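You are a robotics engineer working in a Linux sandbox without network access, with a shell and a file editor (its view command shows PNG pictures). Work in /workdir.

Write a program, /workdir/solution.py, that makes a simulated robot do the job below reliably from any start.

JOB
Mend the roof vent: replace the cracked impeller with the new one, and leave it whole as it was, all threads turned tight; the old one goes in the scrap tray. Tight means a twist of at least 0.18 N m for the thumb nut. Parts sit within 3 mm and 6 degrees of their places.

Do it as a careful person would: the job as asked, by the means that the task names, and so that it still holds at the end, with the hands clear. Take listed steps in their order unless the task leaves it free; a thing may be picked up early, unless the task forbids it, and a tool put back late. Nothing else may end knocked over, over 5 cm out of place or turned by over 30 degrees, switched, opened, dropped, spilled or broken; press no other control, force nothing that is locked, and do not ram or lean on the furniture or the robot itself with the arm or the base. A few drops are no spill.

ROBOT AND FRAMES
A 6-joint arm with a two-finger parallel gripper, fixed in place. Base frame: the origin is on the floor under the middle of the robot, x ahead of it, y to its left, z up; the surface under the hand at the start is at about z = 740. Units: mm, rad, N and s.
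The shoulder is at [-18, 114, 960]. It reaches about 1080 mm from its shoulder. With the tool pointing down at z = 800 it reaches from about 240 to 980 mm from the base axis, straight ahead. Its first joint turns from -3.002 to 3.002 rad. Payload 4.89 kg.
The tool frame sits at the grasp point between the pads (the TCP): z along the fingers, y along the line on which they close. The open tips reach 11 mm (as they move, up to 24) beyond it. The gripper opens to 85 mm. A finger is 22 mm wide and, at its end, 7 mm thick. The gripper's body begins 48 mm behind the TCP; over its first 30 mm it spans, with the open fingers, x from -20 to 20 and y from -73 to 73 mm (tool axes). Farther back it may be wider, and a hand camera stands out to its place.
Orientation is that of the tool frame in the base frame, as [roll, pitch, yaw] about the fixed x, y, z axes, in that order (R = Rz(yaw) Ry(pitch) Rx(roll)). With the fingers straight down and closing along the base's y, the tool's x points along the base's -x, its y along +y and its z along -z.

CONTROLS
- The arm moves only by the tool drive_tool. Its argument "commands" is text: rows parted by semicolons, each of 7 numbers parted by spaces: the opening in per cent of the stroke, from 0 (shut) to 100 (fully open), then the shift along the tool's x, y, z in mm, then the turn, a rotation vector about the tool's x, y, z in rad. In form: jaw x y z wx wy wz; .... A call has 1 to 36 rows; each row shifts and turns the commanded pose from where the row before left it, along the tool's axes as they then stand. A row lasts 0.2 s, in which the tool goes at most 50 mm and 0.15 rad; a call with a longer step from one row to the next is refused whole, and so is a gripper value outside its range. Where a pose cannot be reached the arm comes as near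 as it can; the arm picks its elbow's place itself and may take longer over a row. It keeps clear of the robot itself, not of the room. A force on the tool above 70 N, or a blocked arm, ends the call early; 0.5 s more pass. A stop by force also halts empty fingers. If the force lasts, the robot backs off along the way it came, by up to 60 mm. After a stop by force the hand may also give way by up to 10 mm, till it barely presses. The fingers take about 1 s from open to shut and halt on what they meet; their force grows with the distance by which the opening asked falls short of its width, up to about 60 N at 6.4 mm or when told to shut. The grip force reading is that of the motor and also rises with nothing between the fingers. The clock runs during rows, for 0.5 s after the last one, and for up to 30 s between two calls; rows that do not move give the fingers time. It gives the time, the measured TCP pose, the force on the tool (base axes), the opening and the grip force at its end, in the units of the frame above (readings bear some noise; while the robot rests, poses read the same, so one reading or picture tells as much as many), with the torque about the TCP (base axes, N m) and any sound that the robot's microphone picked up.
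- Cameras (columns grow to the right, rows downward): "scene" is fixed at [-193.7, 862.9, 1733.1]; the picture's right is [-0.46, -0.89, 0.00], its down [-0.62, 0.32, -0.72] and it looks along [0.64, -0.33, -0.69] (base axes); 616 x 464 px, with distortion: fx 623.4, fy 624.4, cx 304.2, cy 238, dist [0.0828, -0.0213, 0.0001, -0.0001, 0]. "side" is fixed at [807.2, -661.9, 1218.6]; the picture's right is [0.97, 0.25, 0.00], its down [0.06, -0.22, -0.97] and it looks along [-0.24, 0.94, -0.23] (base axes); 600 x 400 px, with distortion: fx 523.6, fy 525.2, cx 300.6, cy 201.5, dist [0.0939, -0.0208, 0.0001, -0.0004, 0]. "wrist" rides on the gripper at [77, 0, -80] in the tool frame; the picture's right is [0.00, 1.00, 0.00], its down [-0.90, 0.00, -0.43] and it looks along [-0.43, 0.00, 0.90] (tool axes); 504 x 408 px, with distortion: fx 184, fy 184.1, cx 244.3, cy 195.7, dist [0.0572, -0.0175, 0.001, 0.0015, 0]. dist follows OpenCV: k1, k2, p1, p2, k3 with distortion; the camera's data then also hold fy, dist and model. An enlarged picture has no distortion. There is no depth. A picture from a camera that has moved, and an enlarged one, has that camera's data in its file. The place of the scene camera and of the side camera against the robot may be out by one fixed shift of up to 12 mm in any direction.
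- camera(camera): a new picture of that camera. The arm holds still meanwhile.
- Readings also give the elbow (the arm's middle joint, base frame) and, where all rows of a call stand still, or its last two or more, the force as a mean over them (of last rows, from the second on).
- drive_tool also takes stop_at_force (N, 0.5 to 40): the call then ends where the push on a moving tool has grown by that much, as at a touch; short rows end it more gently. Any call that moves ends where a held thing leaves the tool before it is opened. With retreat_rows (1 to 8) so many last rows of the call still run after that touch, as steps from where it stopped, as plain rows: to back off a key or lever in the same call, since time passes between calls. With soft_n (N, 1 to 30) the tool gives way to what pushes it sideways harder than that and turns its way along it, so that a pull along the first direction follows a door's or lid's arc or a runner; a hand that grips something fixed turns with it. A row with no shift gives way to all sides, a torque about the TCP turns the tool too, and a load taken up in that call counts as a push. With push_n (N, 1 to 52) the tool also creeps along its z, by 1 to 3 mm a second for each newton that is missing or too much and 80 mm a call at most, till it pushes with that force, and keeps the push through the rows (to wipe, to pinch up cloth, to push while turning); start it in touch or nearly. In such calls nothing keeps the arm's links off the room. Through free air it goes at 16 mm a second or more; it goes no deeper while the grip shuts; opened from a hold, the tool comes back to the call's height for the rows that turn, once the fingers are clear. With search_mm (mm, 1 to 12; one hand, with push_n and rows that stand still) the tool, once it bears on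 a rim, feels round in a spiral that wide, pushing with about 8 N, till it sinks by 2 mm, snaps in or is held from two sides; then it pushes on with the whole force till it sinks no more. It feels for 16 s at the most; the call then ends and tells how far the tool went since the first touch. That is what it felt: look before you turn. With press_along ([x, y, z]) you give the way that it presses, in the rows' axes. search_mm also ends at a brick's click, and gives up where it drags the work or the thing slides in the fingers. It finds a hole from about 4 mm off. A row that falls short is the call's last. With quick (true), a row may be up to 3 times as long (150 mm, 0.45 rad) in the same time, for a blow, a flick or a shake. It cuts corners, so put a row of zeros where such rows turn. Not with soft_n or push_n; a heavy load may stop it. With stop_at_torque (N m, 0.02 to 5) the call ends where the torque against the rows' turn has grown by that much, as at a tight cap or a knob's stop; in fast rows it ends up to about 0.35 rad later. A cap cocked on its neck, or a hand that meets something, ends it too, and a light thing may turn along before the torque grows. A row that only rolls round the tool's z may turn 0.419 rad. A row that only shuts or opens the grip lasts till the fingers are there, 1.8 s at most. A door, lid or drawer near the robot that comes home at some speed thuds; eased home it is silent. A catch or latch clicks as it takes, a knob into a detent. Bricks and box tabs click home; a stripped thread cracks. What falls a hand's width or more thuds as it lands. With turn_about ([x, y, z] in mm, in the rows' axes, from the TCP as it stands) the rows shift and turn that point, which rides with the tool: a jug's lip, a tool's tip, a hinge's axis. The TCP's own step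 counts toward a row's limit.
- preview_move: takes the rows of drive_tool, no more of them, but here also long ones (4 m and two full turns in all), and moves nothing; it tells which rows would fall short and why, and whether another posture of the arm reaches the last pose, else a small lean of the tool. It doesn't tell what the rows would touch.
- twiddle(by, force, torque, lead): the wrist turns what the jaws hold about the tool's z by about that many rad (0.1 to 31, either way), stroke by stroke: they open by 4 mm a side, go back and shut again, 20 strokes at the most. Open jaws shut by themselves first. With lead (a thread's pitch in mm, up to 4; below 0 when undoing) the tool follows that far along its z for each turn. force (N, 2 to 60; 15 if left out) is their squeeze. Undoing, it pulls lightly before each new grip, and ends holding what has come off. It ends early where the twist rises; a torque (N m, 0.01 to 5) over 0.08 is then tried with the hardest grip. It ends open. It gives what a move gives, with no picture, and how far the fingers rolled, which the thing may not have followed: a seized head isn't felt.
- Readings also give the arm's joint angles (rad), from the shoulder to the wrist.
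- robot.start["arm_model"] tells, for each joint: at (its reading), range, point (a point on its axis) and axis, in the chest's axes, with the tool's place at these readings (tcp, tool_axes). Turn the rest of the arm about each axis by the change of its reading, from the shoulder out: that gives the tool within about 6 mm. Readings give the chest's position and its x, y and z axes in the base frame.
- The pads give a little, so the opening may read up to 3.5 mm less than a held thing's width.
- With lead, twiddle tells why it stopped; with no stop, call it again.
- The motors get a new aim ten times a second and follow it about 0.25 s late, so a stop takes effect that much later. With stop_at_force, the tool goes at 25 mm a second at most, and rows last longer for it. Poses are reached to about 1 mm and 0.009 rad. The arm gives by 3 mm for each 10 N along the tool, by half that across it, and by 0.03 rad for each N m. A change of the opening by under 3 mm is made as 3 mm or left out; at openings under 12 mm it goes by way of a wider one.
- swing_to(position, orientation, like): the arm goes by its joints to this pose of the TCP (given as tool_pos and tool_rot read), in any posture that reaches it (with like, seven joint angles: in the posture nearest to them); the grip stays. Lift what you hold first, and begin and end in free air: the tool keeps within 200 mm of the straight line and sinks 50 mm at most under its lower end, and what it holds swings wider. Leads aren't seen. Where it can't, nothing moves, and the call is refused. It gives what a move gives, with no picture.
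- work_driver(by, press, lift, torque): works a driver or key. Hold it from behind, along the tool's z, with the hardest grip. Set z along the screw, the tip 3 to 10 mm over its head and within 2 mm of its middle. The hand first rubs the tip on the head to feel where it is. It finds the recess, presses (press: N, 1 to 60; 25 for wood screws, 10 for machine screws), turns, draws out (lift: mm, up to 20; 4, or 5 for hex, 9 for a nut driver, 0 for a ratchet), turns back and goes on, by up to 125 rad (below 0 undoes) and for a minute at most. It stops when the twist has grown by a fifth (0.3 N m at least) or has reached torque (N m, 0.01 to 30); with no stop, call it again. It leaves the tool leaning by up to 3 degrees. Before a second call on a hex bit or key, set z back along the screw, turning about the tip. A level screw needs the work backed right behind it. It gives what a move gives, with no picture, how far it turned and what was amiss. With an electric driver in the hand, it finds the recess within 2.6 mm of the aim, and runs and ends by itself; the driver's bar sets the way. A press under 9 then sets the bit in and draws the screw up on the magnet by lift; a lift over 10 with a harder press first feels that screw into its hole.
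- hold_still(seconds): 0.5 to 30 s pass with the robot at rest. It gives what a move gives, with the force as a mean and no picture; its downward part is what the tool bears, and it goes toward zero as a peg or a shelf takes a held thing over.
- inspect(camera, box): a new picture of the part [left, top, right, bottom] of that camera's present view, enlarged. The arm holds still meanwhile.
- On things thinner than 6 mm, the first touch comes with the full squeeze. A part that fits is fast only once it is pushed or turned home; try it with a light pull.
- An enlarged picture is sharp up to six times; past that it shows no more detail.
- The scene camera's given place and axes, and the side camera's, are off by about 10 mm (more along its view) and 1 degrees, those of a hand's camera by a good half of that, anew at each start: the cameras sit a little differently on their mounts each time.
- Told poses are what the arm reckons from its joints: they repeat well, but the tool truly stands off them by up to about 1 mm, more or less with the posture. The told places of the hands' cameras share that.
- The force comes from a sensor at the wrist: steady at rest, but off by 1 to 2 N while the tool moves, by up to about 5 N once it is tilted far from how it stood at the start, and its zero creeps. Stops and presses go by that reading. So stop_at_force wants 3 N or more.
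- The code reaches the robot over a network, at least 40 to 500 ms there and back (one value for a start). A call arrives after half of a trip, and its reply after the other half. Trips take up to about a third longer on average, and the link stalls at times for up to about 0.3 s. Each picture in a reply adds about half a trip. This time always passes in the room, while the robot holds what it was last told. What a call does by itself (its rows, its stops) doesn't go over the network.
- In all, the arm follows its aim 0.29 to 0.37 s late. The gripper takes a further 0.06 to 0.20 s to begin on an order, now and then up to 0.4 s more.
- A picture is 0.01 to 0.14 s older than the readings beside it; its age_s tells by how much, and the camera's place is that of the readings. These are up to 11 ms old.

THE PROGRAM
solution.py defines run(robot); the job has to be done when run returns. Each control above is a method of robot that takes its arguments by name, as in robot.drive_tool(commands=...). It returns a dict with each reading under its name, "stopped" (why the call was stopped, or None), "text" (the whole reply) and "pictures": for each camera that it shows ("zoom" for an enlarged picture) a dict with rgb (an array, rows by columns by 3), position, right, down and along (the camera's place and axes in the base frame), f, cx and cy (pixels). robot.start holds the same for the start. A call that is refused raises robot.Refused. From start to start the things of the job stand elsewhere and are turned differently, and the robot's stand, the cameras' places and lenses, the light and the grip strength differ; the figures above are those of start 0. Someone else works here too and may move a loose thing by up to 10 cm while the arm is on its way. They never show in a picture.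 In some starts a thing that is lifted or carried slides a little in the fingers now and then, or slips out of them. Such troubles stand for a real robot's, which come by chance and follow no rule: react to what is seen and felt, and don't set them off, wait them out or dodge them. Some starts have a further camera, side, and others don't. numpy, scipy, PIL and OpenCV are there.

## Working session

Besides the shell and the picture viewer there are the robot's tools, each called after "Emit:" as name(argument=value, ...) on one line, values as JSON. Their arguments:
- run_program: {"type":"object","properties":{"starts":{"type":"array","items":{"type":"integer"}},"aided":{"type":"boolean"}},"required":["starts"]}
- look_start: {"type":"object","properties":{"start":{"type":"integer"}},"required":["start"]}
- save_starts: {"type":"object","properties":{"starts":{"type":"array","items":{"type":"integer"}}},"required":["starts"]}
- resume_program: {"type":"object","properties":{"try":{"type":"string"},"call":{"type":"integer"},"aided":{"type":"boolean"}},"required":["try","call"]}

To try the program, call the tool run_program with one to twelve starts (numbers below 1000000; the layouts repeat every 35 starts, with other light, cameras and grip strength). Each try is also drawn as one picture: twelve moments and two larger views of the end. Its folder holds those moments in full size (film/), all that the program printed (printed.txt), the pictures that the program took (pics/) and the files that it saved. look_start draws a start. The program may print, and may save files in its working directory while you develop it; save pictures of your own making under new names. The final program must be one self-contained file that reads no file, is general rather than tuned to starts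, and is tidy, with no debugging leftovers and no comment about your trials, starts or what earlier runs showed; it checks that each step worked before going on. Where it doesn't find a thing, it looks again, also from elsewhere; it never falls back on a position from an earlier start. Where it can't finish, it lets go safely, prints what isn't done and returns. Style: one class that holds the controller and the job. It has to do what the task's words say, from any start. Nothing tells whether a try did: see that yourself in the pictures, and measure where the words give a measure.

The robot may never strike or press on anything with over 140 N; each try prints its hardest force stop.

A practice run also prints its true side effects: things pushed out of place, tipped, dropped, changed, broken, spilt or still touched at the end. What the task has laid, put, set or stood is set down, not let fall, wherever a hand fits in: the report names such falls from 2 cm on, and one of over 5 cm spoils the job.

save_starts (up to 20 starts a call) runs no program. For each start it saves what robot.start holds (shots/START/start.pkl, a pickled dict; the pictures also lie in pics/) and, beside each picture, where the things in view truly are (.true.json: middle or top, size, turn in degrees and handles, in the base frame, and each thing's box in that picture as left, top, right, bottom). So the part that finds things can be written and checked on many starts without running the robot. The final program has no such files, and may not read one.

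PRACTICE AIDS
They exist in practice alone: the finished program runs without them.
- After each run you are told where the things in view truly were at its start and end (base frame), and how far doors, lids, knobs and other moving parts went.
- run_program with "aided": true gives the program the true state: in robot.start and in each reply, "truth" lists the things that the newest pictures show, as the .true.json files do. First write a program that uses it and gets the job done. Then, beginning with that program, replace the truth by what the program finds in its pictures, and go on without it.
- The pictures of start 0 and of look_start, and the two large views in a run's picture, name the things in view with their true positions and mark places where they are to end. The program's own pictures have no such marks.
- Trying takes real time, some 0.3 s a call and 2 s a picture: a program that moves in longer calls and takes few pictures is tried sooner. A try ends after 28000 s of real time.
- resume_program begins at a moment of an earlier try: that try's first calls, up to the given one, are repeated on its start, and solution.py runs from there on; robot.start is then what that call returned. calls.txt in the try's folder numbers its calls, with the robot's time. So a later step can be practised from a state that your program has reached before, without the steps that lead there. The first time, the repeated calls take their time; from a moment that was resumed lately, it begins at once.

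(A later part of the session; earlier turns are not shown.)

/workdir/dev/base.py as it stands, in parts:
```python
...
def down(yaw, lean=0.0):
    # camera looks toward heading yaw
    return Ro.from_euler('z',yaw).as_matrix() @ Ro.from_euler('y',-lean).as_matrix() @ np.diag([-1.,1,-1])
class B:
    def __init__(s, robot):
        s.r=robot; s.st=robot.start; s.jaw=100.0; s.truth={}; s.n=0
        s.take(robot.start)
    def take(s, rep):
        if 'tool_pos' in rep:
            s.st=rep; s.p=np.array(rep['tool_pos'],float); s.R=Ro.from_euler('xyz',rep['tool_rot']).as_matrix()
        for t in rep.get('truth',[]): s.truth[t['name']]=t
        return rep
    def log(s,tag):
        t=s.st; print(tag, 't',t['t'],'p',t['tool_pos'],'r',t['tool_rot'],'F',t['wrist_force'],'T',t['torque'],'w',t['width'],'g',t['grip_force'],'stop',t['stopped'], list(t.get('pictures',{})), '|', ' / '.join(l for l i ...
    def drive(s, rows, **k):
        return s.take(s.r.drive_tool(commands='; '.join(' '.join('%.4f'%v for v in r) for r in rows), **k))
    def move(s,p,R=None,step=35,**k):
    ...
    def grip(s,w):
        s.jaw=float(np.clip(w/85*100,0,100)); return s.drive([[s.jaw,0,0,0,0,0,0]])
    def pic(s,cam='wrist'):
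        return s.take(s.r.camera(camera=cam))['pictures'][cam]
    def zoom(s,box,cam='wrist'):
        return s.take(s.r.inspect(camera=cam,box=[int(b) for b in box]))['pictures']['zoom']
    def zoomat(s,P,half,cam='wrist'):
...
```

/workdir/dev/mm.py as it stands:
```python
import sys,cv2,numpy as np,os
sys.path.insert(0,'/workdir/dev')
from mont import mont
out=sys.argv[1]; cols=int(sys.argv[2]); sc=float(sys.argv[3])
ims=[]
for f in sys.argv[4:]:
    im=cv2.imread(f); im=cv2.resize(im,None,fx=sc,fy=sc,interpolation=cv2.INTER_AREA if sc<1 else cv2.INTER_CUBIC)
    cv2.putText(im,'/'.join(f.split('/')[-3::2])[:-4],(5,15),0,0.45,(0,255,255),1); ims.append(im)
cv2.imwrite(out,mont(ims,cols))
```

View /workdir/dev/a.png

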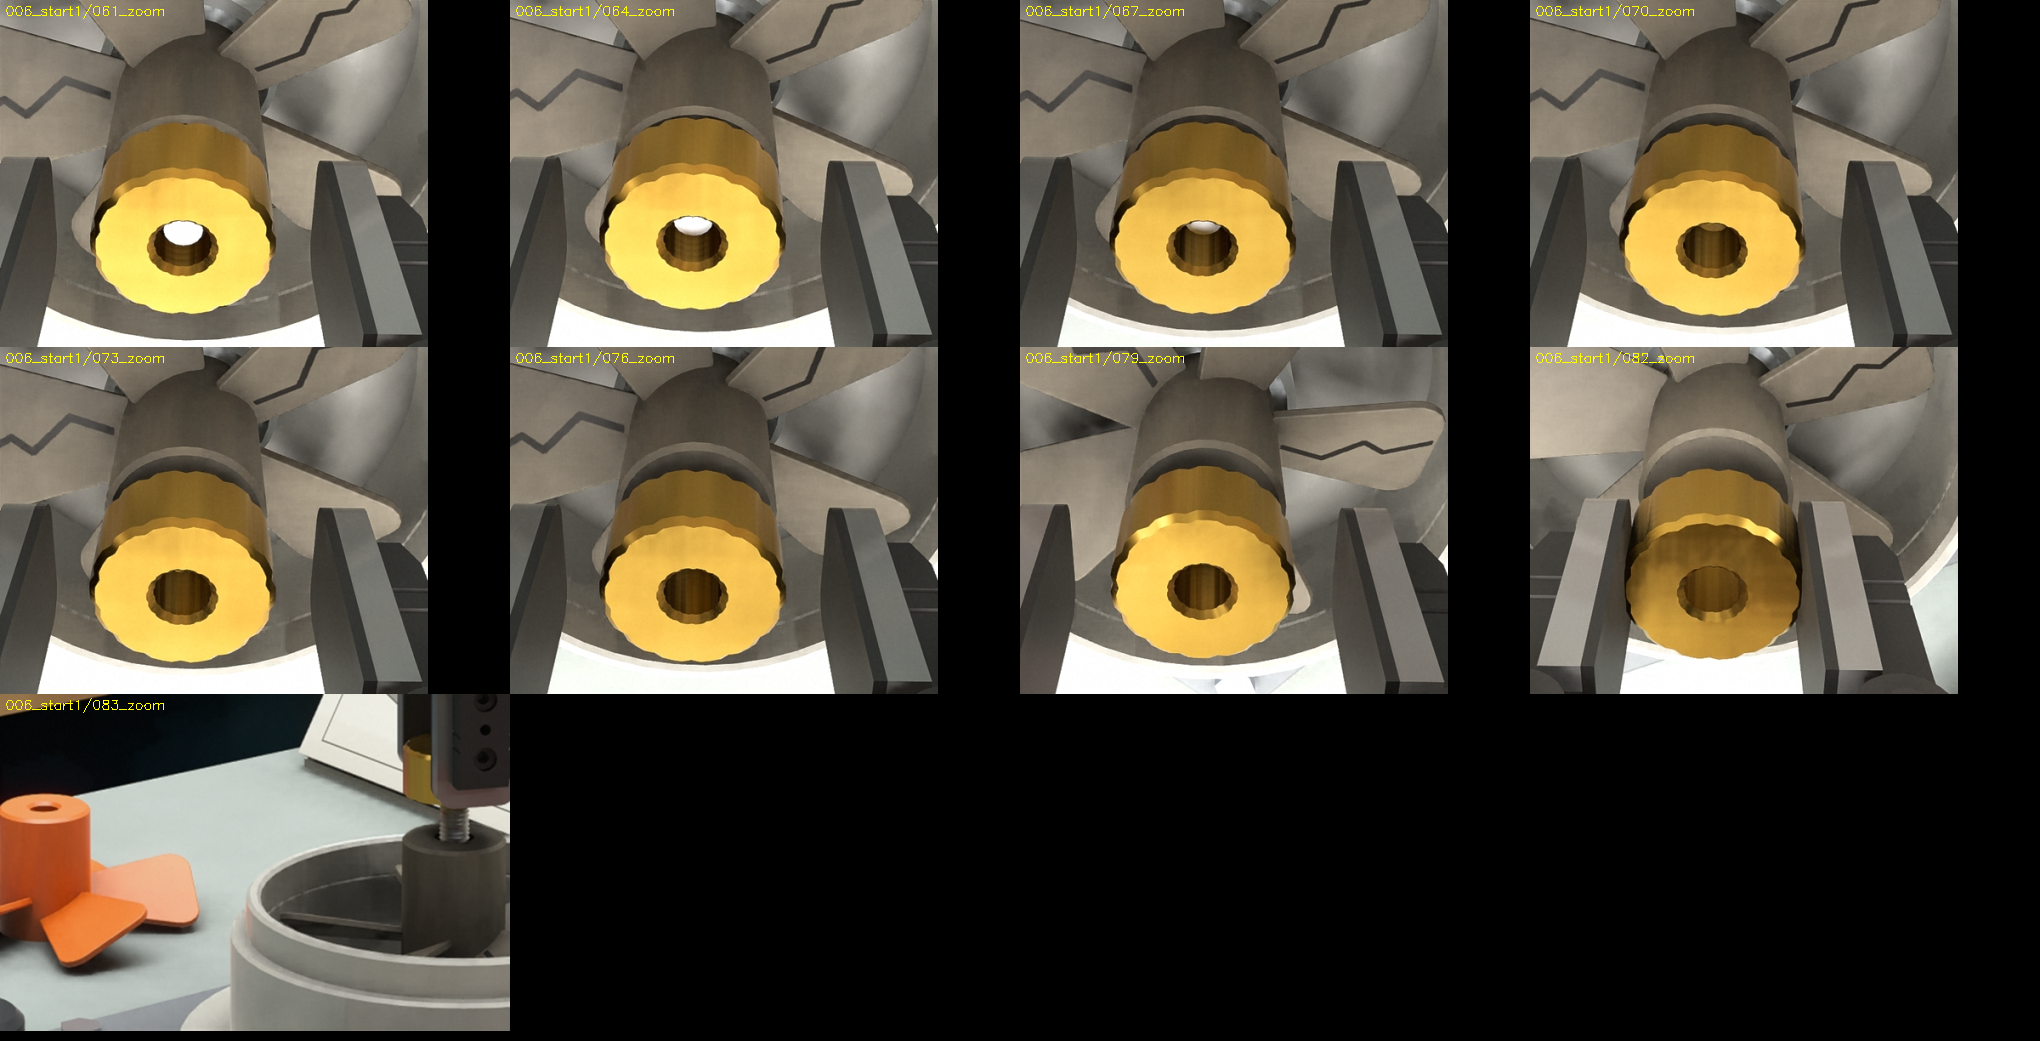

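```bash
cd /workdir; python3 - <<'E'
s=open('/workdir/dev/base.py').read()
s=s.replace("s.take(robot.start)","s.take(robot.start)\n        if not hasattr(s,'p'): s.take(robot.hold_still(seconds=0.5))")
open('/workdir/dev/base.py','w').write(s)
E
cat > dev/e4.py <<'E'
def run(robot):
    b=B(robot); b.jaw=0
    c=np.array([491.4,611.6,0]); R=down(np.pi/4)
    U=np.array([.7071,-.7071,0]); V=np.array([.7071,.7071,0]); Z=np.array([0,0,1.])
    b.move(b.p+Z*40); b.move(c+Z*900,R); b.log('up'); b.zoom([205,190,295,270])
    q=c-150*V-90*U
    b.move(q+Z*900,R); b.move(q+Z*775,R); b.move(q+Z*755,R,stop_at_force=4); b.log('nut down'); b.zoom([205,190,295,270]); print(b.truth['thumb nut'])
    b.grip(40); b.move(q+Z*830,R); b.pic(); b.zoomat(q+Z*750,25); print(b.truth['thumb nut'])
    for w in (28,40,85):
        b.grip(w); q2=q-80*V
        b.move(q2+Z*775,R); b.move(q2+Z*745,R,stop_at_force=4); b.log('touch %d'%w); b.drive([[b.jaw,0,0,0,0,0,0]]*3); b.log('rest')
        b.move(q2+Z*800,R)
    b.grip(40)
    b.move(q2+Z*900,R);b.move(c+Z*900,R); b.move(c+Z*860,R); b.pic(); b.zoomat(c+Z*814,25)
    b.move(c+Z*822,R,stop_at_force=5); b.log('at hub'); b.grip(0); b.log('shut'); b.zoom([205,190,295,270])
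    for i in range(4):
        b.drive([[0,0,0,-2,0,0,0]]); b.log('pull')
    b.drive([[0,0,0,-10,0,0,0]]*7); b.log('up');  b.zoom([180,170,320,290]); b.zoom([270,220,340,280],'side')
    t=np.array([619,470,0.])
    b.move(t+Z*900,R); b.move(t+Z*805,R); b.move(t+Z*780,R,stop_at_force=4); b.log('tray')
    b.grip(40); b.move(t+Z*900,R); b.pic(); b.zoomat(t+Z*760,80); print(b.truth['cracked impeller'])
    b.move(c+Z*900,R); b.pic(); b.zoomat(c+Z*800,70); b.zoomat(c+Z*820,20);b.zoom([270,230,330,280],'side')
    b.move(c+Z*900+70*V,R); b.zoomat(c+Z*800,70); b.zoomat(c+Z*820,20)
E
cat dev/base.py dev/e4.py > solution.py; tail -3 runs/006_start1/calls.txt
```

```text
63 383.6 s twiddle
64 383.6 s inspect
65 383.7 s inspect
```

Emit:
resume_program(try="006_start1", call=63, aided=true)

```text
start 1: the program ran to its end; ended at 446 s after 57 calls; force stops 0; side effects: none; picture: runs/007_start1/film.png
truly, at the start (base frame, mm): new impeller middle [357.0, 739.0, 759.0], turned -54.0 degrees; vent cowl middle [491.0, 612.0, 831.0], turned -45.0 degrees; cracked impeller middle [492.0, 611.0, 795.0], turned -45.0 degrees; scrap top [619.0, 470.0, 744.0], turned -45.0 degrees
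truly, at the end (base frame, mm): new impeller middle [357.0, 739.0, 759.0], turned -54.0 degrees; thumb nut middle [322.0, 570.0, 747.0], turned -21.0 degrees; vent cowl middle [393.0, 428.0, 782.0], turned -44.0 degrees; cracked impeller middle [620.0, 469.0, 763.0], turned -39.0 degrees; scrap top [619.0, 470.0, 744.0], turned -45.0 degrees; leaflet middle [626.0, 832.0, 873.0], turned -47.0 degrees; scrap tray middle [619.0, 470.0, 755.0], turned -45.0 degrees; lock collar middle [779.0, 412.0, 748.0], turned -45.0 degrees; lock collar middle [826.0, 458.0, 748.0], turned -45.0 degrees; lock collar middle [733.0, 365.0, 748.0], turned -45.0 degrees; lock collar middle [686.0, 318.0, 748.0], turned -45.0 degrees; blue valve middle [822.0, 341.0, 779.0], turned -45.0 degrees; green valve middle [860.0, 379.0, 779.0], turned -45.0 degrees; yellow valve middle [783.0, 303.0, 779.0], turned -45.0 degrees
 pose now lies on the row's line, as far along as the tool got [] | stopped in row 1: the force on the tool changed by as much as was asked; the commanded pose now lies on the row's line, as far along as the tool got
rest t 409.2 p [265.1, 512.7, 762.3] r [-3.136, 0.002, -2.358] F [0.3, -1.1, 0.8] T [0.1, 0.02, 0.0] w 40.3 g 0.1 stop None [] | mean force: [0.08, -1.01, 0.92]
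touch 85 t 415.5 p [265.4, 512.3, 751.2] r [-3.138, 0.0, -2.358] F [-0.2, -0.4, 1.2] T [0.07, 0.04, 0.0] w 85.1 g 0.5 stop stopped in row 1: the force on the tool changed by as much as was asked; the commanded pose now lies on the row's line, as far along as the tool got [] | stopped in row 1: the force on the tool changed by as much as was asked; the commanded pose now lies on the row's line, as far along as the tool got
rest t 416.8 p [265.3, 512.3, 751.3] r [-3.136, 0.0, -2.358] F [0.1, 0.1, 0.9] T [0.04, 0.04, -0.01] w 84.8 g 0.4 stop None [] | mean force: [-0.04, 0.05, 0.8]
at hub t 426.9 p [491.9, 611.1, 822.1] r [3.14, 0.005, -2.36] F [-0.4, 0.0, -0.2] T [0.01, -0.07, -0.01] w 40.3 g 0.0 stop None [] | 
shut t 428.4 p [491.9, 611.2, 822.1] r [-3.138, 0.0, -2.36] F [-0.2, -0.2, 0.3] T [0.03, -0.04, -0.01] w 28.0 g 53.5 stop None [] | mean force: [-0.33, -0.21, 0.33]
pull t 429.4 p [491.6, 611.6, 824.1] r [-3.136, 0.0, -2.36] F [0.0, -1.6, -0.2] T [0.12, -0.01, -0.02] w 28.0 g 54.0 stop None [] | 
pull t 430.4 p [491.6, 611.8, 826.1] r [-3.138, 0.0, -2.36] F [-0.9, -0.6, -0.2] T [0.07, -0.11, -0.03] w 28.0 g 53.7 stop None [] | 
pull t 431.4 p [491.5, 611.7, 828.2] r [-3.138, 0.0, -2.36] F [-0.4, -0.9, -0.6] T [0.12, -0.05, -0.03] w 28.0 g 54.2 stop None [] | 
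pull t 432.3 p [491.6, 612.0, 830.2] r [-3.138, 0.0, -2.36] F [-0.4, -0.6, -0.5] T [0.09, -0.07, -0.03] w 28.0 g 54.1 stop None [] | 
up t 434.4 p [491.3, 611.6, 900.0] r [-3.138, 0.0, -2.36] F [-0.6, -0.5, -0.3] T [0.08, -0.08, -0.03] w 28.0 g 54.1 stop None [] | 
tray t 439.6 p [619.0, 470.0, 789.5] r [-3.14, 0.002, -2.36] F [0.2, -0.3, 1.5] T [0.09, -0.02, -0.01] w 27.7 g 53.4 stop stopped in row 1: the force on the tool changed by as much as was asked; the commanded pose now lies on the row's line, as far along as the tool got [] | stopped in row 1: the force on the tool changed by as much as was asked; the commanded pose now lies on the row's line, as far along as the tool got
{'name': 'cracked impeller', 'centre': [620.0, 469.0, 763.0], 'size': [89.0, 93.0, 38.0], 'yaw': -39.0, 'tilt': 0, 'foot_top_z': [744.0, 782.0]}
```

```bash
cd /workdir; cut -c1-150 runs/007_start1/printed.txt | head -8; python3 dev/mm.py dev/a.png 5 0.75 $(ls runs/007_start1/pics/*.png | tail -n 17); tail -3 runs/007_start1/calls.txt
```

```text
up t 389.5 p [492.0, 611.8, 901.1] r [3.142, 0.0, -2.359] F [-0.3, -0.5, -0.8] T [0.07, -0.06, -0.02] w 27.7 g 53.4 stop None [] | 
nut down t 394.5 p [321.8, 569.6, 765.5] r [3.141, 0.002, -2.349] F [-1.0, 0.1, 0.8] T [0.03, -0.18, 0.0] w 27.7 g 53.7 stop stopped in row 1: the for
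{'name': 'thumb nut', 'centre': [322.0, 570.0, 747.0], 'size': [28.0, 28.0, 13.0], 'yaw': -21.0, 'tilt': 0, 'foot_top_z': [740.0, 753.0]}
{'name': 'thumb nut', 'centre': [322.0, 570.0, 747.0], 'size': [28.0, 28.0, 13.0], 'yaw': -21.0, 'tilt': 0, 'foot_top_z': [740.0, 753.0]}
touch 28 t 401.5 p [265.0, 513.2, 763.6] r [-3.141, 0.0, -2.358] F [-0.6, -0.4, 0.7] T [0.06, -0.09, -0.02] w 27.7 g 0.0 stop stopped in row 1: the fo
rest t 402.8 p [265.0, 513.2, 763.6] r [-3.141, 0.0, -2.358] F [-0.3, -0.4, 0.0] T [0.07, -0.06, -0.01] w 27.7 g 0.1 stop None [] | mean force: [-0.4,
touch 40 t 407.8 p [265.2, 512.6, 762.3] r [-3.138, 0.0, -2.358] F [0.1, -1.4, 1.3] T [0.13, -0.02, -0.01] w 40.3 g 0.0 stop stopped in row 1: the for
rest t 409.2 p [265.1, 512.7, 762.3] r [-3.136, 0.002, -2.358] F [0.3, -1.1, 0.8] T [0.1, 0.02, 0.0] w 40.3 g 0.1 stop None [] | mean force: [0.08, -1
118 446.2 s drive_tool
119 446.2 s inspect
120 446.3 s inspect
```

View /workdir/dev/a.png

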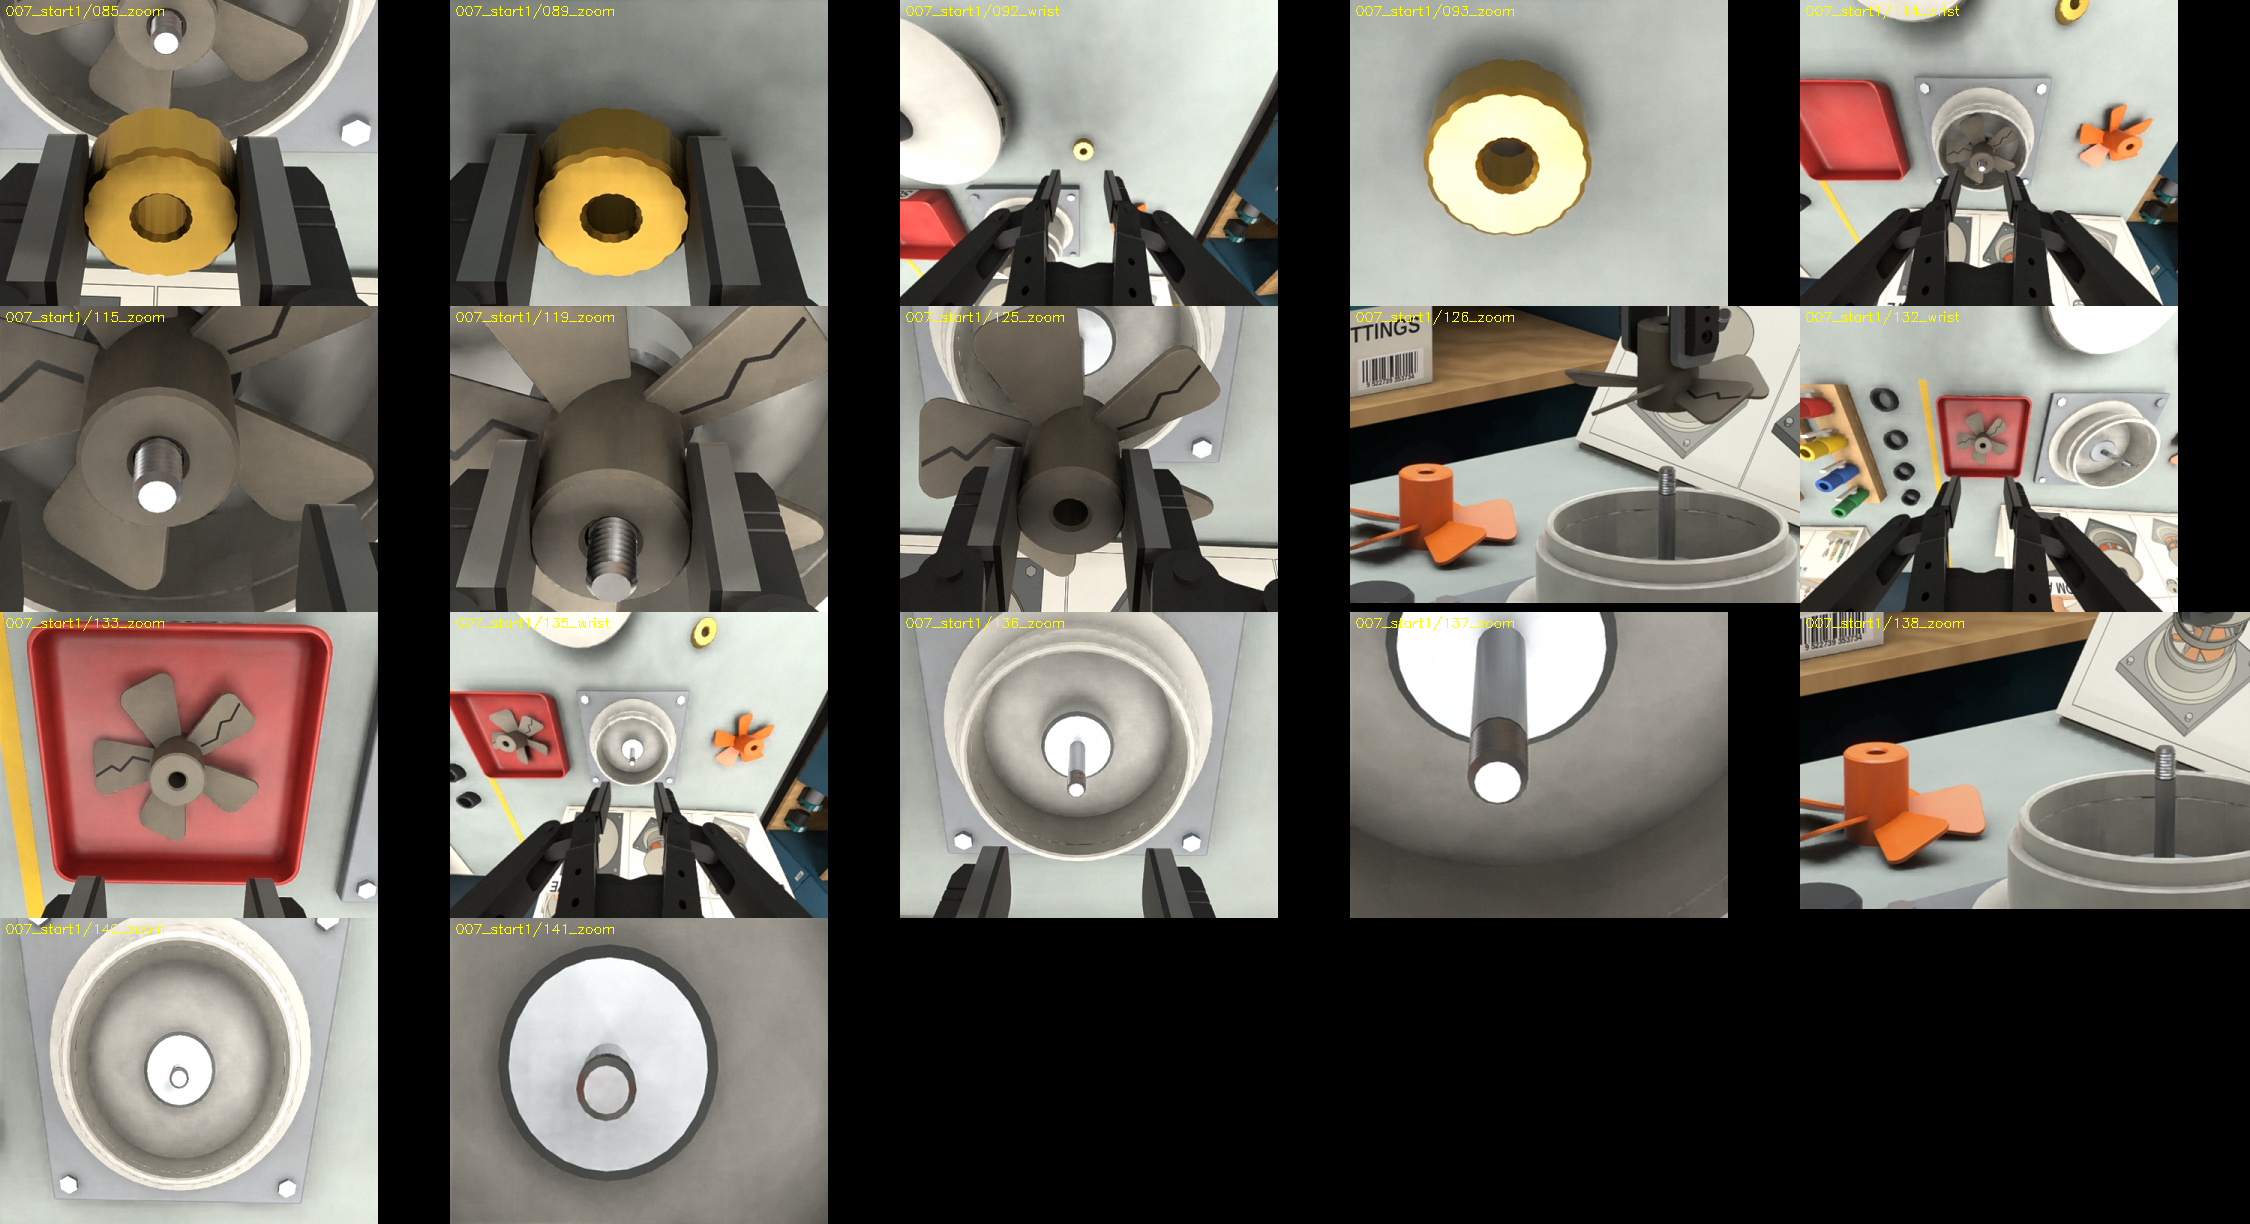

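```bash
cd /workdir; cat > dev/e5.py <<'E'
def run(robot):
    b=B(robot); b.jaw=40/85*100
    c=np.array([491.4,611.6,0]); R=down(np.pi/4)
    U=np.array([.7071,-.7071,0]); V=np.array([.7071,.7071,0]); Z=np.array([0,0,1.])
    n=np.array([357,739,0.])
    b.move(n+Z*900,R); b.move(n+Z*830,R); b.pic(); b.zoomat(n+Z*778,25); b.zoomat(n+Z*760,60)
    b.move(n+Z*786,R,stop_at_force=5); b.grip(0); b.log('grip'); b.zoom([180,170,320,290]); print(b.truth['new impeller'])
    b.move(n+Z*885,R); b.move(c+Z*885,R); b.zoom([180,170,320,290]); print(b.truth['new impeller'])
    for off in (0,1,2,3):
        b.move(c+Z*878+off*U,R); b.move(c+Z*877+off*U,R); b.log('above %d'%off)
        b.drive([[0,0,0,5,0,0,0]]*4,stop_at_force=5); b.log('  in')
        b.move(b.p*[1,1,0]+Z*885,R)
    b.move(c+Z*878+3*U,R); b.drive([[0,0,0,5,0,0,0]]*4,stop_at_force=4); b.log('  touch')
    b.drive([[0,0,0,0,0,0,0]]*5,push_n=8,search_mm=5); b.log('search'); b.zoom([180,170,320,290]); print(b.truth['new impeller'])
    b.drive([[0,0,0,10,0,0,0]]*6,stop_at_force=6); b.log('  seat')
    b.grip(40); b.move(b.p+Z*60,R); b.zoomat(c+Z*800,60); print(b.truth['new impeller'])
    q=np.array([322,570,0.])
    b.move(q+Z*882,R); b.move(q+Z*800,R); b.move(q+Z*766,R,stop_at_force=5); b.grip(0); b.log('nut')
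    b.move(q+Z*870,R); b.move(c+Z*870,R)
    for off in (3,2,1,0):
        b.move(c+Z*858+off*U,R); b.move(c+Z*857+off*U,R); b.log('above %d'%off)
        b.drive([[0,0,0,5,0,0,0]]*4,stop_at_force=5); b.log('  in'); b.zoom([205,190,295,270]); print(b.truth['thumb nut'])
        if off: b.move(b.p*[1,1,0]+Z*865,R)
E
cat dev/base.py dev/e5.py > solution.py
```

```text
(no output)
```

Emit:
resume_program(try="007_start1", call=118, aided=true)

```text
start 1: the program ran to its end; ended at 514 s after 60 calls; force stops 0; side effects: none; picture: runs/008_start1/film.png
truly, at the start (base frame, mm): new impeller middle [357.0, 739.0, 759.0], turned -54.0 degrees; vent cowl middle [491.0, 612.0, 831.0], turned -45.0 degrees; cracked impeller middle [492.0, 611.0, 795.0], turned -45.0 degrees; scrap top [619.0, 470.0, 744.0], turned -45.0 degrees
truly, at the end (base frame, mm): new impeller middle [492.0, 611.0, 795.0], turned -56.0 degrees; thumb nut middle [319.0, 575.0, 747.0], turned -27.0 degrees; vent cowl middle [393.0, 428.0, 782.0], turned -44.0 degrees; cracked impeller middle [620.0, 469.0, 763.0], turned -39.0 degrees; scrap top [619.0, 470.0, 744.0], turned -45.0 degrees; scrap tray middle [619.0, 470.0, 755.0], turned -45.0 degrees; leaflet middle [626.0, 832.0, 873.0], turned -47.0 degrees; lock collar middle [733.0, 365.0, 748.0], turned -45.0 degrees; lock collar middle [779.0, 412.0, 748.0], turned -45.0 degrees; lock collar middle [686.0, 318.0, 748.0], turned -45.0 degrees; lock collar middle [826.0, 458.0, 748.0], turned -45.0 degrees; yellow valve middle [783.0, 303.0, 779.0], turned -45.0 degrees; blue valve middle [822.0, 341.0, 779.0], turned -45.0 degrees; red valve middle [745.0, 264.0, 779.0], turned -45.0 degrees; valve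 holder middle [806.0, 325.0, 751.0], turned -45.0 degrees; green valve middle [860.0, 379.0, 779.0], turned -45.0 degrees
n the tool changed by as much as was asked; the commanded pose now lies on the row's line, as far along as the tool got [] | stopped in row 4: the force on the tool changed by as much as was asked; the commanded pose now lies on the row's line, as far along as the tool got
{'name': 'thumb nut', 'centre': [319.0, 575.0, 747.0], 'size': [28.0, 28.0, 13.0], 'yaw': -27.0, 'tilt': 0, 'foot_top_z': [740.0, 753.0]}
above 2 t 504.1 p [493.3, 610.7, 856.5] r [-3.14, 0.0, -2.356] F [-0.5, -0.2, -0.1] T [0.04, -0.08, 0.0] w 0.0 g 41.3 stop None [] | 
  in t 505.5 p [493.6, 610.7, 847.9] r [-3.14, 0.0, -2.356] F [-0.4, 0.0, 1.2] T [0.05, -0.09, -0.01] w 0.0 g 41.3 stop stopped in row 4: the force on the tool changed by as much as was asked; the commanded pose now lies on the row's line, as far along as the tool got [] | stopped in row 4: the force on the tool changed by as much as was asked; the commanded pose now lies on the row's line, as far along as the tool got
{'name': 'thumb nut', 'centre': [319.0, 575.0, 747.0], 'size': [28.0, 28.0, 13.0], 'yaw': -27.0, 'tilt': 0, 'foot_top_z': [740.0, 753.0]}
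above 1 t 508.4 p [492.2, 611.3, 857.4] r [-3.14, 0.0, -2.356] F [-0.1, -0.1, 0.3] T [0.01, -0.04, 0.0] w 0.0 g 41.2 stop None [] | 
  in t 509.9 p [492.0, 611.3, 847.8] r [-3.14, 0.0, -2.356] F [-0.3, -0.3, 1.1] T [0.1, -0.09, -0.02] w 0.0 g 40.9 stop stopped in row 4: the force on the tool changed by as much as was asked; the commanded pose now lies on the row's line, as far along as the tool got [] | stopped in row 4: the force on the tool changed by as much as was asked; the commanded pose now lies on the row's line, as far along as the tool got
{'name': 'thumb nut', 'centre': [319.0, 575.0, 747.0], 'size': [28.0, 28.0, 13.0], 'yaw': -27.0, 'tilt': 0, 'foot_top_z': [740.0, 753.0]}
above 0 t 512.9 p [491.6, 611.9, 856.5] r [3.136, 0.005, -2.356] F [0.2, -0.4, 0.0] T [0.05, 0.02, -0.01] w 0.0 g 41.6 stop None [] | 
  in t 514.3 p [491.7, 611.8, 847.7] r [3.136, 0.005, -2.356] F [-0.5, -0.2, 1.2] T [0.06, -0.12, -0.01] w 0.0 g 41.1 stop stopped in row 4: the force on the tool changed by as much as was asked; the commanded pose now lies on the row's line, as far along as the tool got [] | stopped in row 4: the force on the tool changed by as much as was asked; the commanded pose now lies on the row's line, as far along as the tool got
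{'name': 'thumb nut', 'centre': [319.0, 575.0, 747.0], 'size': [28.0, 28.0, 13.0], 'yaw': -27.0, 'tilt': 0, 'foot_top_z': [740.0, 753.0]}
```

```bash
cd /workdir; sed 's/stopped in row \([0-9]*\): the force on the tool changed by as much as was asked; the commanded pose now lies on the row.s line, as far along as the tool got/TOUCH\1/g' runs/008_start1/printed.txt; python3 dev/mm.py dev/a.png 4 0.75 $(ls runs/008_start1/pics/*.png | tail -n 11); tail -3 runs/008_start1/calls.txt
```

```text
grip t 453.7 p [356.9, 739.3, 785.8] r [-3.138, -0.003, -2.351] F [-0.5, -0.3, 0.2] T [0.04, -0.08, -0.02] w 27.7 g 53.4 stop None [] | mean force: [-0.35, -0.22, 0.17]
{'name': 'new impeller', 'centre': [358.0, 738.0, 759.0], 'size': [89.0, 93.0, 38.0], 'yaw': -55.0, 'tilt': 0, 'foot_top_z': [740.0, 778.0]}
{'name': 'new impeller', 'centre': [491.0, 611.0, 858.0], 'size': [89.0, 93.0, 38.0], 'yaw': -55.0, 'tilt': 0, 'foot_top_z': [838.0, 877.0]}
above 0 t 459.1 p [491.3, 612.1, 876.9] r [3.14, 0.002, -2.356] F [-0.4, 0.4, 0.3] T [-0.04, -0.05, -0.02] w 27.7 g 53.9 stop None [] | 
  in t 460.7 p [491.6, 612.0, 857.1] r [3.14, 0.002, -2.356] F [-1.0, -1.1, 0.2] T [0.13, -0.16, -0.01] w 27.7 g 53.6 stop None [] | 
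above 1 t 463.5 p [492.3, 611.2, 877.1] r [3.14, 0.002, -2.356] F [0.3, -0.1, 0.2] T [0.01, 0.03, -0.02] w 27.7 g 54.7 stop None [] | 
  in t 465.1 p [492.3, 611.2, 857.7] r [3.14, 0.002, -2.356] F [-0.9, 0.1, -0.6] T [0.01, -0.08, -0.01] w 27.7 g 53.5 stop None [] | 
above 2 t 467.9 p [492.4, 609.9, 877.0] r [-3.137, -0.005, -2.356] F [0.3, -0.4, 0.1] T [0.06, 0.03, -0.02] w 27.7 g 53.7 stop None [] | 
  in t 469.5 p [491.9, 610.9, 857.2] r [-3.14, -0.001, -2.356] F [-0.3, 2.2, 0.8] T [0.2, 0.08, -0.02] w 27.7 g 53.8 stop None [] | 
above 3 t 472.4 p [494.3, 610.3, 877.0] r [-3.14, -0.001, -2.356] F [-0.2, -0.5, -0.6] T [0.07, -0.04, -0.01] w 27.7 g 53.9 stop None [] | 
  in t 473.8 p [494.3, 609.4, 869.8] r [-3.14, -0.001, -2.356] F [0.1, -0.1, 0.9] T [0.05, -0.03, -0.01] w 27.7 g 53.7 stop TOUCH4 [] | TOUCH4
  touch t 477.1 p [493.3, 609.2, 869.8] r [-3.14, -0.002, -2.356] F [0.3, -0.7, 0.1] T [0.15, 0.0, -0.02] w 27.7 g 53.9 stop TOUCH4 [] | TOUCH4
search t 484.2 p [491.6, 611.7, 821.6] r [3.138, 0.002, -2.356] F [-0.2, -0.9, 1.0] T [0.14, -0.06, -0.02] w 27.2 g 53.5 stop stopped in row 5: it sank and bears again, or is held from two sides; the commanded pose is now the measured one [] | mean force: [-0.51, -0.43, 3.87] / the tool went since the first touch: [-1.5, 2.3, -48.1] / stopped in row 5: it sank and bears again, or is held from two sides; the commanded pose is now the measured one
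{'name': 'new impeller', 'centre': [492.0, 611.0, 795.0], 'size': [89.0, 93.0, 38.0], 'yaw': -56.0, 'tilt': 0, 'foot_top_z': [776.0, 814.0]}
  seat t 485.4 p [491.7, 611.7, 821.5] r [3.138, 0.002, -2.356] F [-0.2, -0.5, 0.4] T [0.13, -0.09, -0.02] w 27.2 g 53.4 stop TOUCH2 [] | TOUCH2
{'name': 'new impeller', 'centre': [492.0, 611.0, 795.0], 'size': [89.0, 93.0, 38.0], 'yaw': -56.0, 'tilt': 0, 'foot_top_z': [776.0, 814.0]}
nut t 494.6 p [321.7, 570.0, 765.8] r [3.138, 0.002, -2.356] F [-0.1, -0.3, 0.3] T [0.06, -0.03, -0.01] w 27.7 g 54.1 stop None [] | mean force: [0.2, -0.5, 0.29]
above 3 t 499.7 p [493.5, 609.5, 856.8] r [-3.14, 0.0, -2.356] F [-0.5, -0.4, 0.2] T [0.07, -0.1, -0.01] w 0.0 g 40.9 stop None [] | 
  in t 501.1 p [493.4, 609.8, 847.8] r [-3.14, 0.0, -2.356] F [-0.4, 0.0, 1.7] T [0.01, -0.07, 0.0] w 0.0 g 41.4 stop TOUCH4 [] | TOUCH4
{'name': 'thumb nut', 'centre': [319.0, 575.0, 747.0], 'size': [28.0, 28.0, 13.0], 'yaw': -27.0, 'tilt': 0, 'foot_top_z': [740.0, 753.0]}
above 2 t 504.1 p [493.3, 610.7, 856.5] r [-3.14, 0.0, -2.356] F [-0.5, -0.2, -0.1] T [0.04, -0.08, 0.0] w 0.0 g 41.3 stop None [] | 
  in t 505.5 p [493.6, 610.7, 847.9] r [-3.14, 0.0, -2.356] F [-0.4, 0.0, 1.2] T [0.05, -0.09, -0.01] w 0.0 g 41.3 stop TOUCH4 [] | TOUCH4
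{'name': 'thumb nut', 'centre': [319.0, 575.0, 747.0], 'size': [28.0, 28.0, 13.0], 'yaw': -27.0, 'tilt': 0, 'foot_top_z': [740.0, 753.0]}
above 1 t 508.4 p [492.2, 611.3, 857.4] r [-3.14, 0.0, -2.356] F [-0.1, -0.1, 0.3] T [0.01, -0.04, 0.0] w 0.0 g 41.2 stop None [] | 
  in t 509.9 p [492.0, 611.3, 847.8] r [-3.14, 0.0, -2.356] F [-0.3, -0.3, 1.1] T [0.1, -0.09, -0.02] w 0.0 g 40.9 stop TOUCH4 [] | TOUCH4
{'name': 'thumb nut', 'centre': [319.0, 575.0, 747.0], 'size': [28.0, 28.0, 13.0], 'yaw': -27.0, 'tilt': 0, 'foot_top_z': [740.0, 753.0]}
above 0 t 512.9 p [491.6, 611.9, 856.5] r [3.136, 0.005, -2.356] F [0.2, -0.4, 0.0] T [0.05, 0.02, -0.01] w 0.0 g 41.6 stop None [] | 
  in t 514.3 p [491.7, 611.8, 847.7] r [3.136, 0.005, -2.356] F [-0.5, -0.2, 1.2] T [0.06, -0.12, -0.01] w 0.0 g 41.1 stop TOUCH4 [] | TOUCH4
{'name': 'thumb nut', 'centre': [319.0, 575.0, 747.0], 'size': [28.0, 28.0, 13.0], 'yaw': -27.0, 'tilt': 0, 'foot_top_z': [740.0, 753.0]}
176 512.9 s drive_tool
177 514.3 s drive_tool
178 514.4 s inspect
```

View /workdir/dev/a.png

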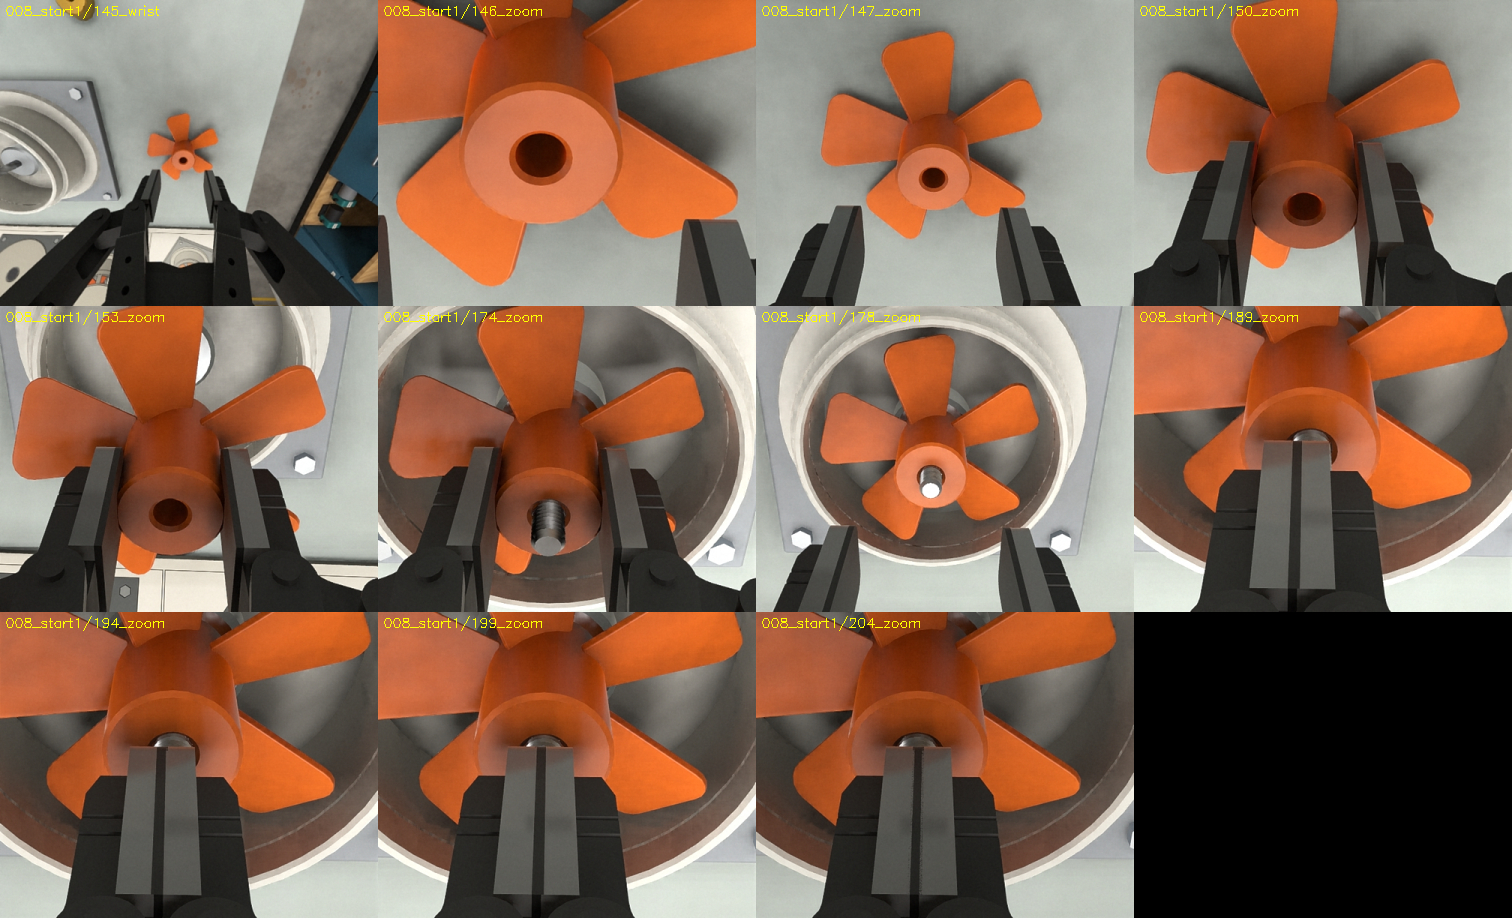

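```bash
cd /workdir; python3 - <<'E'
s=open('/workdir/dev/base.py').read()
s=s.replace("'stop',t['stopped'], list(t.get('pictures',{})), '|', ' / '.join(l for","'|', ' / '.join(l[:70] for")
open('/workdir/dev/base.py','w').write(s)
E
cat > dev/e6.py <<'E'
def run(robot):
    b=B(robot); b.jaw=0
    c=np.array([491.4,611.6,0]); R=down(np.pi/4)
    U=np.array([.7071,-.7071,0]); V=np.array([.7071,.7071,0]); Z=np.array([0,0,1.])
    q=np.array([319,575,0.])
    b.move(b.p+Z*30); b.grip(40)
    b.move(q+Z*882,R); b.move(q+Z*800,R); b.move(q+Z*765.5,R,stop_at_force=5); b.grip(0); b.log('nut')
    b.move(q+Z*870,R); b.log('lift'); b.move(c+Z*870,R); b.log('carry')
    for off in (3,2,1,0):
        b.move(c+Z*858+off*U,R); b.move(c+Z*857+off*U,R); b.log('above %d'%off)
        b.drive([[0,0,0,5,0,0,0]]*4,stop_at_force=5); b.log('  in'); b.zoom([205,190,295,270]); print(b.truth['thumb nut'])
        if off: b.move(b.p*[1,1,0]+Z*865,R)
    b.drive([[0,0,0,0,0,0,-0.4]]*6,push_n=3); b.log('back')
    for k in range(4):
        for i in range(2):
            b.drive([[0,0,0,0,0,0,0.4]]*6,push_n=4,stop_at_torque=0.15); b.log('fwd'); 
        b.zoom([205,190,295,270]); print(b.truth['thumb nut'])
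        b.grip(38); b.drive([[b.jaw,0,0,0,0,0,-0.4]]*12); b.log('  ret'); b.grip(0); b.log('  shut')
E
cat dev/base.py dev/e6.py > solution.py
```

```text
(no output)
```

Emit:
resume_program(try="008_start1", call=177, aided=true)

```text
start 1: the program ran to its end; ended at 586 s after 52 calls; force stops 0; side effects: rv nut is still touched; picture: runs/009_start1/film.png
truly, at the start (base frame, mm): new impeller middle [357.0, 739.0, 759.0], turned -54.0 degrees; vent cowl middle [491.0, 612.0, 831.0], turned -45.0 degrees; cracked impeller middle [492.0, 611.0, 795.0], turned -45.0 degrees; scrap top [619.0, 470.0, 744.0], turned -45.0 degrees
truly, at the end (base frame, mm): new impeller middle [492.0, 611.0, 795.0], turned -56.0 degrees; thumb nut middle [491.0, 612.0, 825.0], turned -74.0 degrees; vent cowl middle [393.0, 428.0, 782.0], turned -44.0 degrees; cracked impeller middle [620.0, 469.0, 763.0], turned -39.0 degrees; scrap top [619.0, 470.0, 744.0], turned -45.0 degrees; scrap tray middle [619.0, 470.0, 755.0], turned -45.0 degrees; leaflet middle [626.0, 832.0, 873.0], turned -47.0 degrees; lock collar middle [733.0, 365.0, 748.0], turned -45.0 degrees; lock collar middle [779.0, 412.0, 748.0], turned -45.0 degrees; lock collar middle [686.0, 318.0, 748.0], turned -45.0 degrees; lock collar middle [826.0, 458.0, 748.0], turned -45.0 degrees; yellow valve middle [783.0, 303.0, 779.0], turned -45.0 degrees; blue valve middle [822.0, 341.0, 779.0], turned -45.0 degrees; red valve middle [745.0, 264.0, 779.0], turned -45.0 degrees; valve holder middle [806.0, 325.0, 751.0], turned -45.0 degrees; green valve middle [860.0, 379.0, 779.0], turned -45.0 degrees
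t_top_z': [821.0, 834.0]}
  ret t 553.3 p [491.5, 611.5, 856.3] r [3.14, -0.002, 0.044] F [0.4, -0.4, 0.1] T [0.06, 0.05, -0.01] w 38.1 g 0.1 | 
  shut t 554.9 p [491.1, 612.2, 857.3] r [-3.142, -0.002, 0.044] F [-0.5, 1.1, 2.5] T [0.07, 0.07, -0.03] w 0.0 g 44.2 | mean force: [-0.22, 0.38, 1.93]
fwd t 555.9 p [491.1, 611.2, 857.4] r [-3.142, 0.0, -0.168] F [-0.6, -0.3, 0.8] T [0.08, -0.1, 0.0] w 0.0 g 43.3 | stopped in row 3: the held thing left the tool; the commanded pose is 
fwd t 558.0 p [491.3, 610.8, 857.0] r [-3.138, 0.0, -2.547] F [-1.1, -1.0, 3.8] T [0.04, 0.03, 0.01] w 0.0 g 42.8 | 
{'name': 'thumb nut', 'centre': [491.0, 612.0, 827.0], 'size': [28.0, 28.0, 13.0], 'yaw': -30.0, 'tilt': 0, 'foot_top_z': [820.0, 833.0]}
  ret t 562.6 p [490.1, 611.7, 855.7] r [3.142, 0.0, 0.695] F [-0.4, 0.0, 0.0] T [0.01, -0.07, -0.02] w 38.1 g 0.1 | out of reach, approached as far as the arm can: row 9 (row 9: joint 6 
  shut t 564.4 p [489.9, 612.1, 857.0] r [-3.14, 0.0, 0.695] F [-1.5, 0.5, 3.0] T [0.05, -0.01, -0.03] w 0.0 g 43.3 | mean force: [-0.91, 0.16, 2.46]
fwd t 566.5 p [491.0, 612.5, 856.6] r [-3.136, 0.0, -1.707] F [0.1, -0.5, 4.3] T [0.06, -0.04, -0.01] w 0.0 g 43.4 | 
fwd t 568.6 p [490.3, 612.1, 856.2] r [-3.142, 0.004, 2.175] F [-0.5, -0.9, 5.0] T [0.03, 0.08, 0.01] w 0.0 g 43.9 | 
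{'name': 'thumb nut', 'centre': [491.0, 612.0, 826.0], 'size': [28.0, 28.0, 13.0], 'yaw': 95.0, 'tilt': 0, 'foot_top_z': [819.0, 832.0]}
  ret t 574.1 p [490.4, 611.7, 854.2] r [3.138, -0.005, 0.696] F [-0.2, -0.6, 0.2] T [0.09, -0.05, -0.03] w 38.1 g 0.1 | 
  shut t 575.6 p [490.1, 612.1, 856.2] r [3.14, -0.003, 0.696] F [-2.3, -0.7, 3.4] T [0.04, 0.01, -0.02] w 0.0 g 43.6 | mean force: [-1.17, -0.48, 2.43]
fwd t 577.0 p [491.0, 612.2, 855.9] r [3.141, 0.0, -0.196] F [0.2, 0.5, 2.5] T [-0.04, 0.08, 0.02] w 0.0 g 43.7 | stopped in row 4: the held thing left the tool; the commanded pose is 
fwd t 579.2 p [491.2, 612.1, 855.5] r [-3.14, 0.0, -2.525] F [-1.0, -1.3, 3.9] T [0.01, -0.03, 0.01] w 0.0 g 44.0 | 
{'name': 'thumb nut', 'centre': [491.0, 612.0, 825.0], 'size': [28.0, 28.0, 13.0], 'yaw': -74.0, 'tilt': 0, 'foot_top_z': [819.0, 832.0]}
  ret t 583.8 p [490.1, 612.8, 853.0] r [3.14, 0.002, 0.7] F [-0.3, -0.6, 0.2] T [0.09, -0.05, -0.01] w 38.1 g 0.0 | out of reach, approached as far as the arm can: row 9 (row 9: joint 6 
  shut t 585.5 p [489.5, 613.8, 855.6] r [-3.14, 0.0, 0.7] F [-2.6, 1.1, 4.5] T [0.04, -0.02, -0.04] w 0.0 g 43.9 | mean force: [-1.67, 0.08, 3.6]
```

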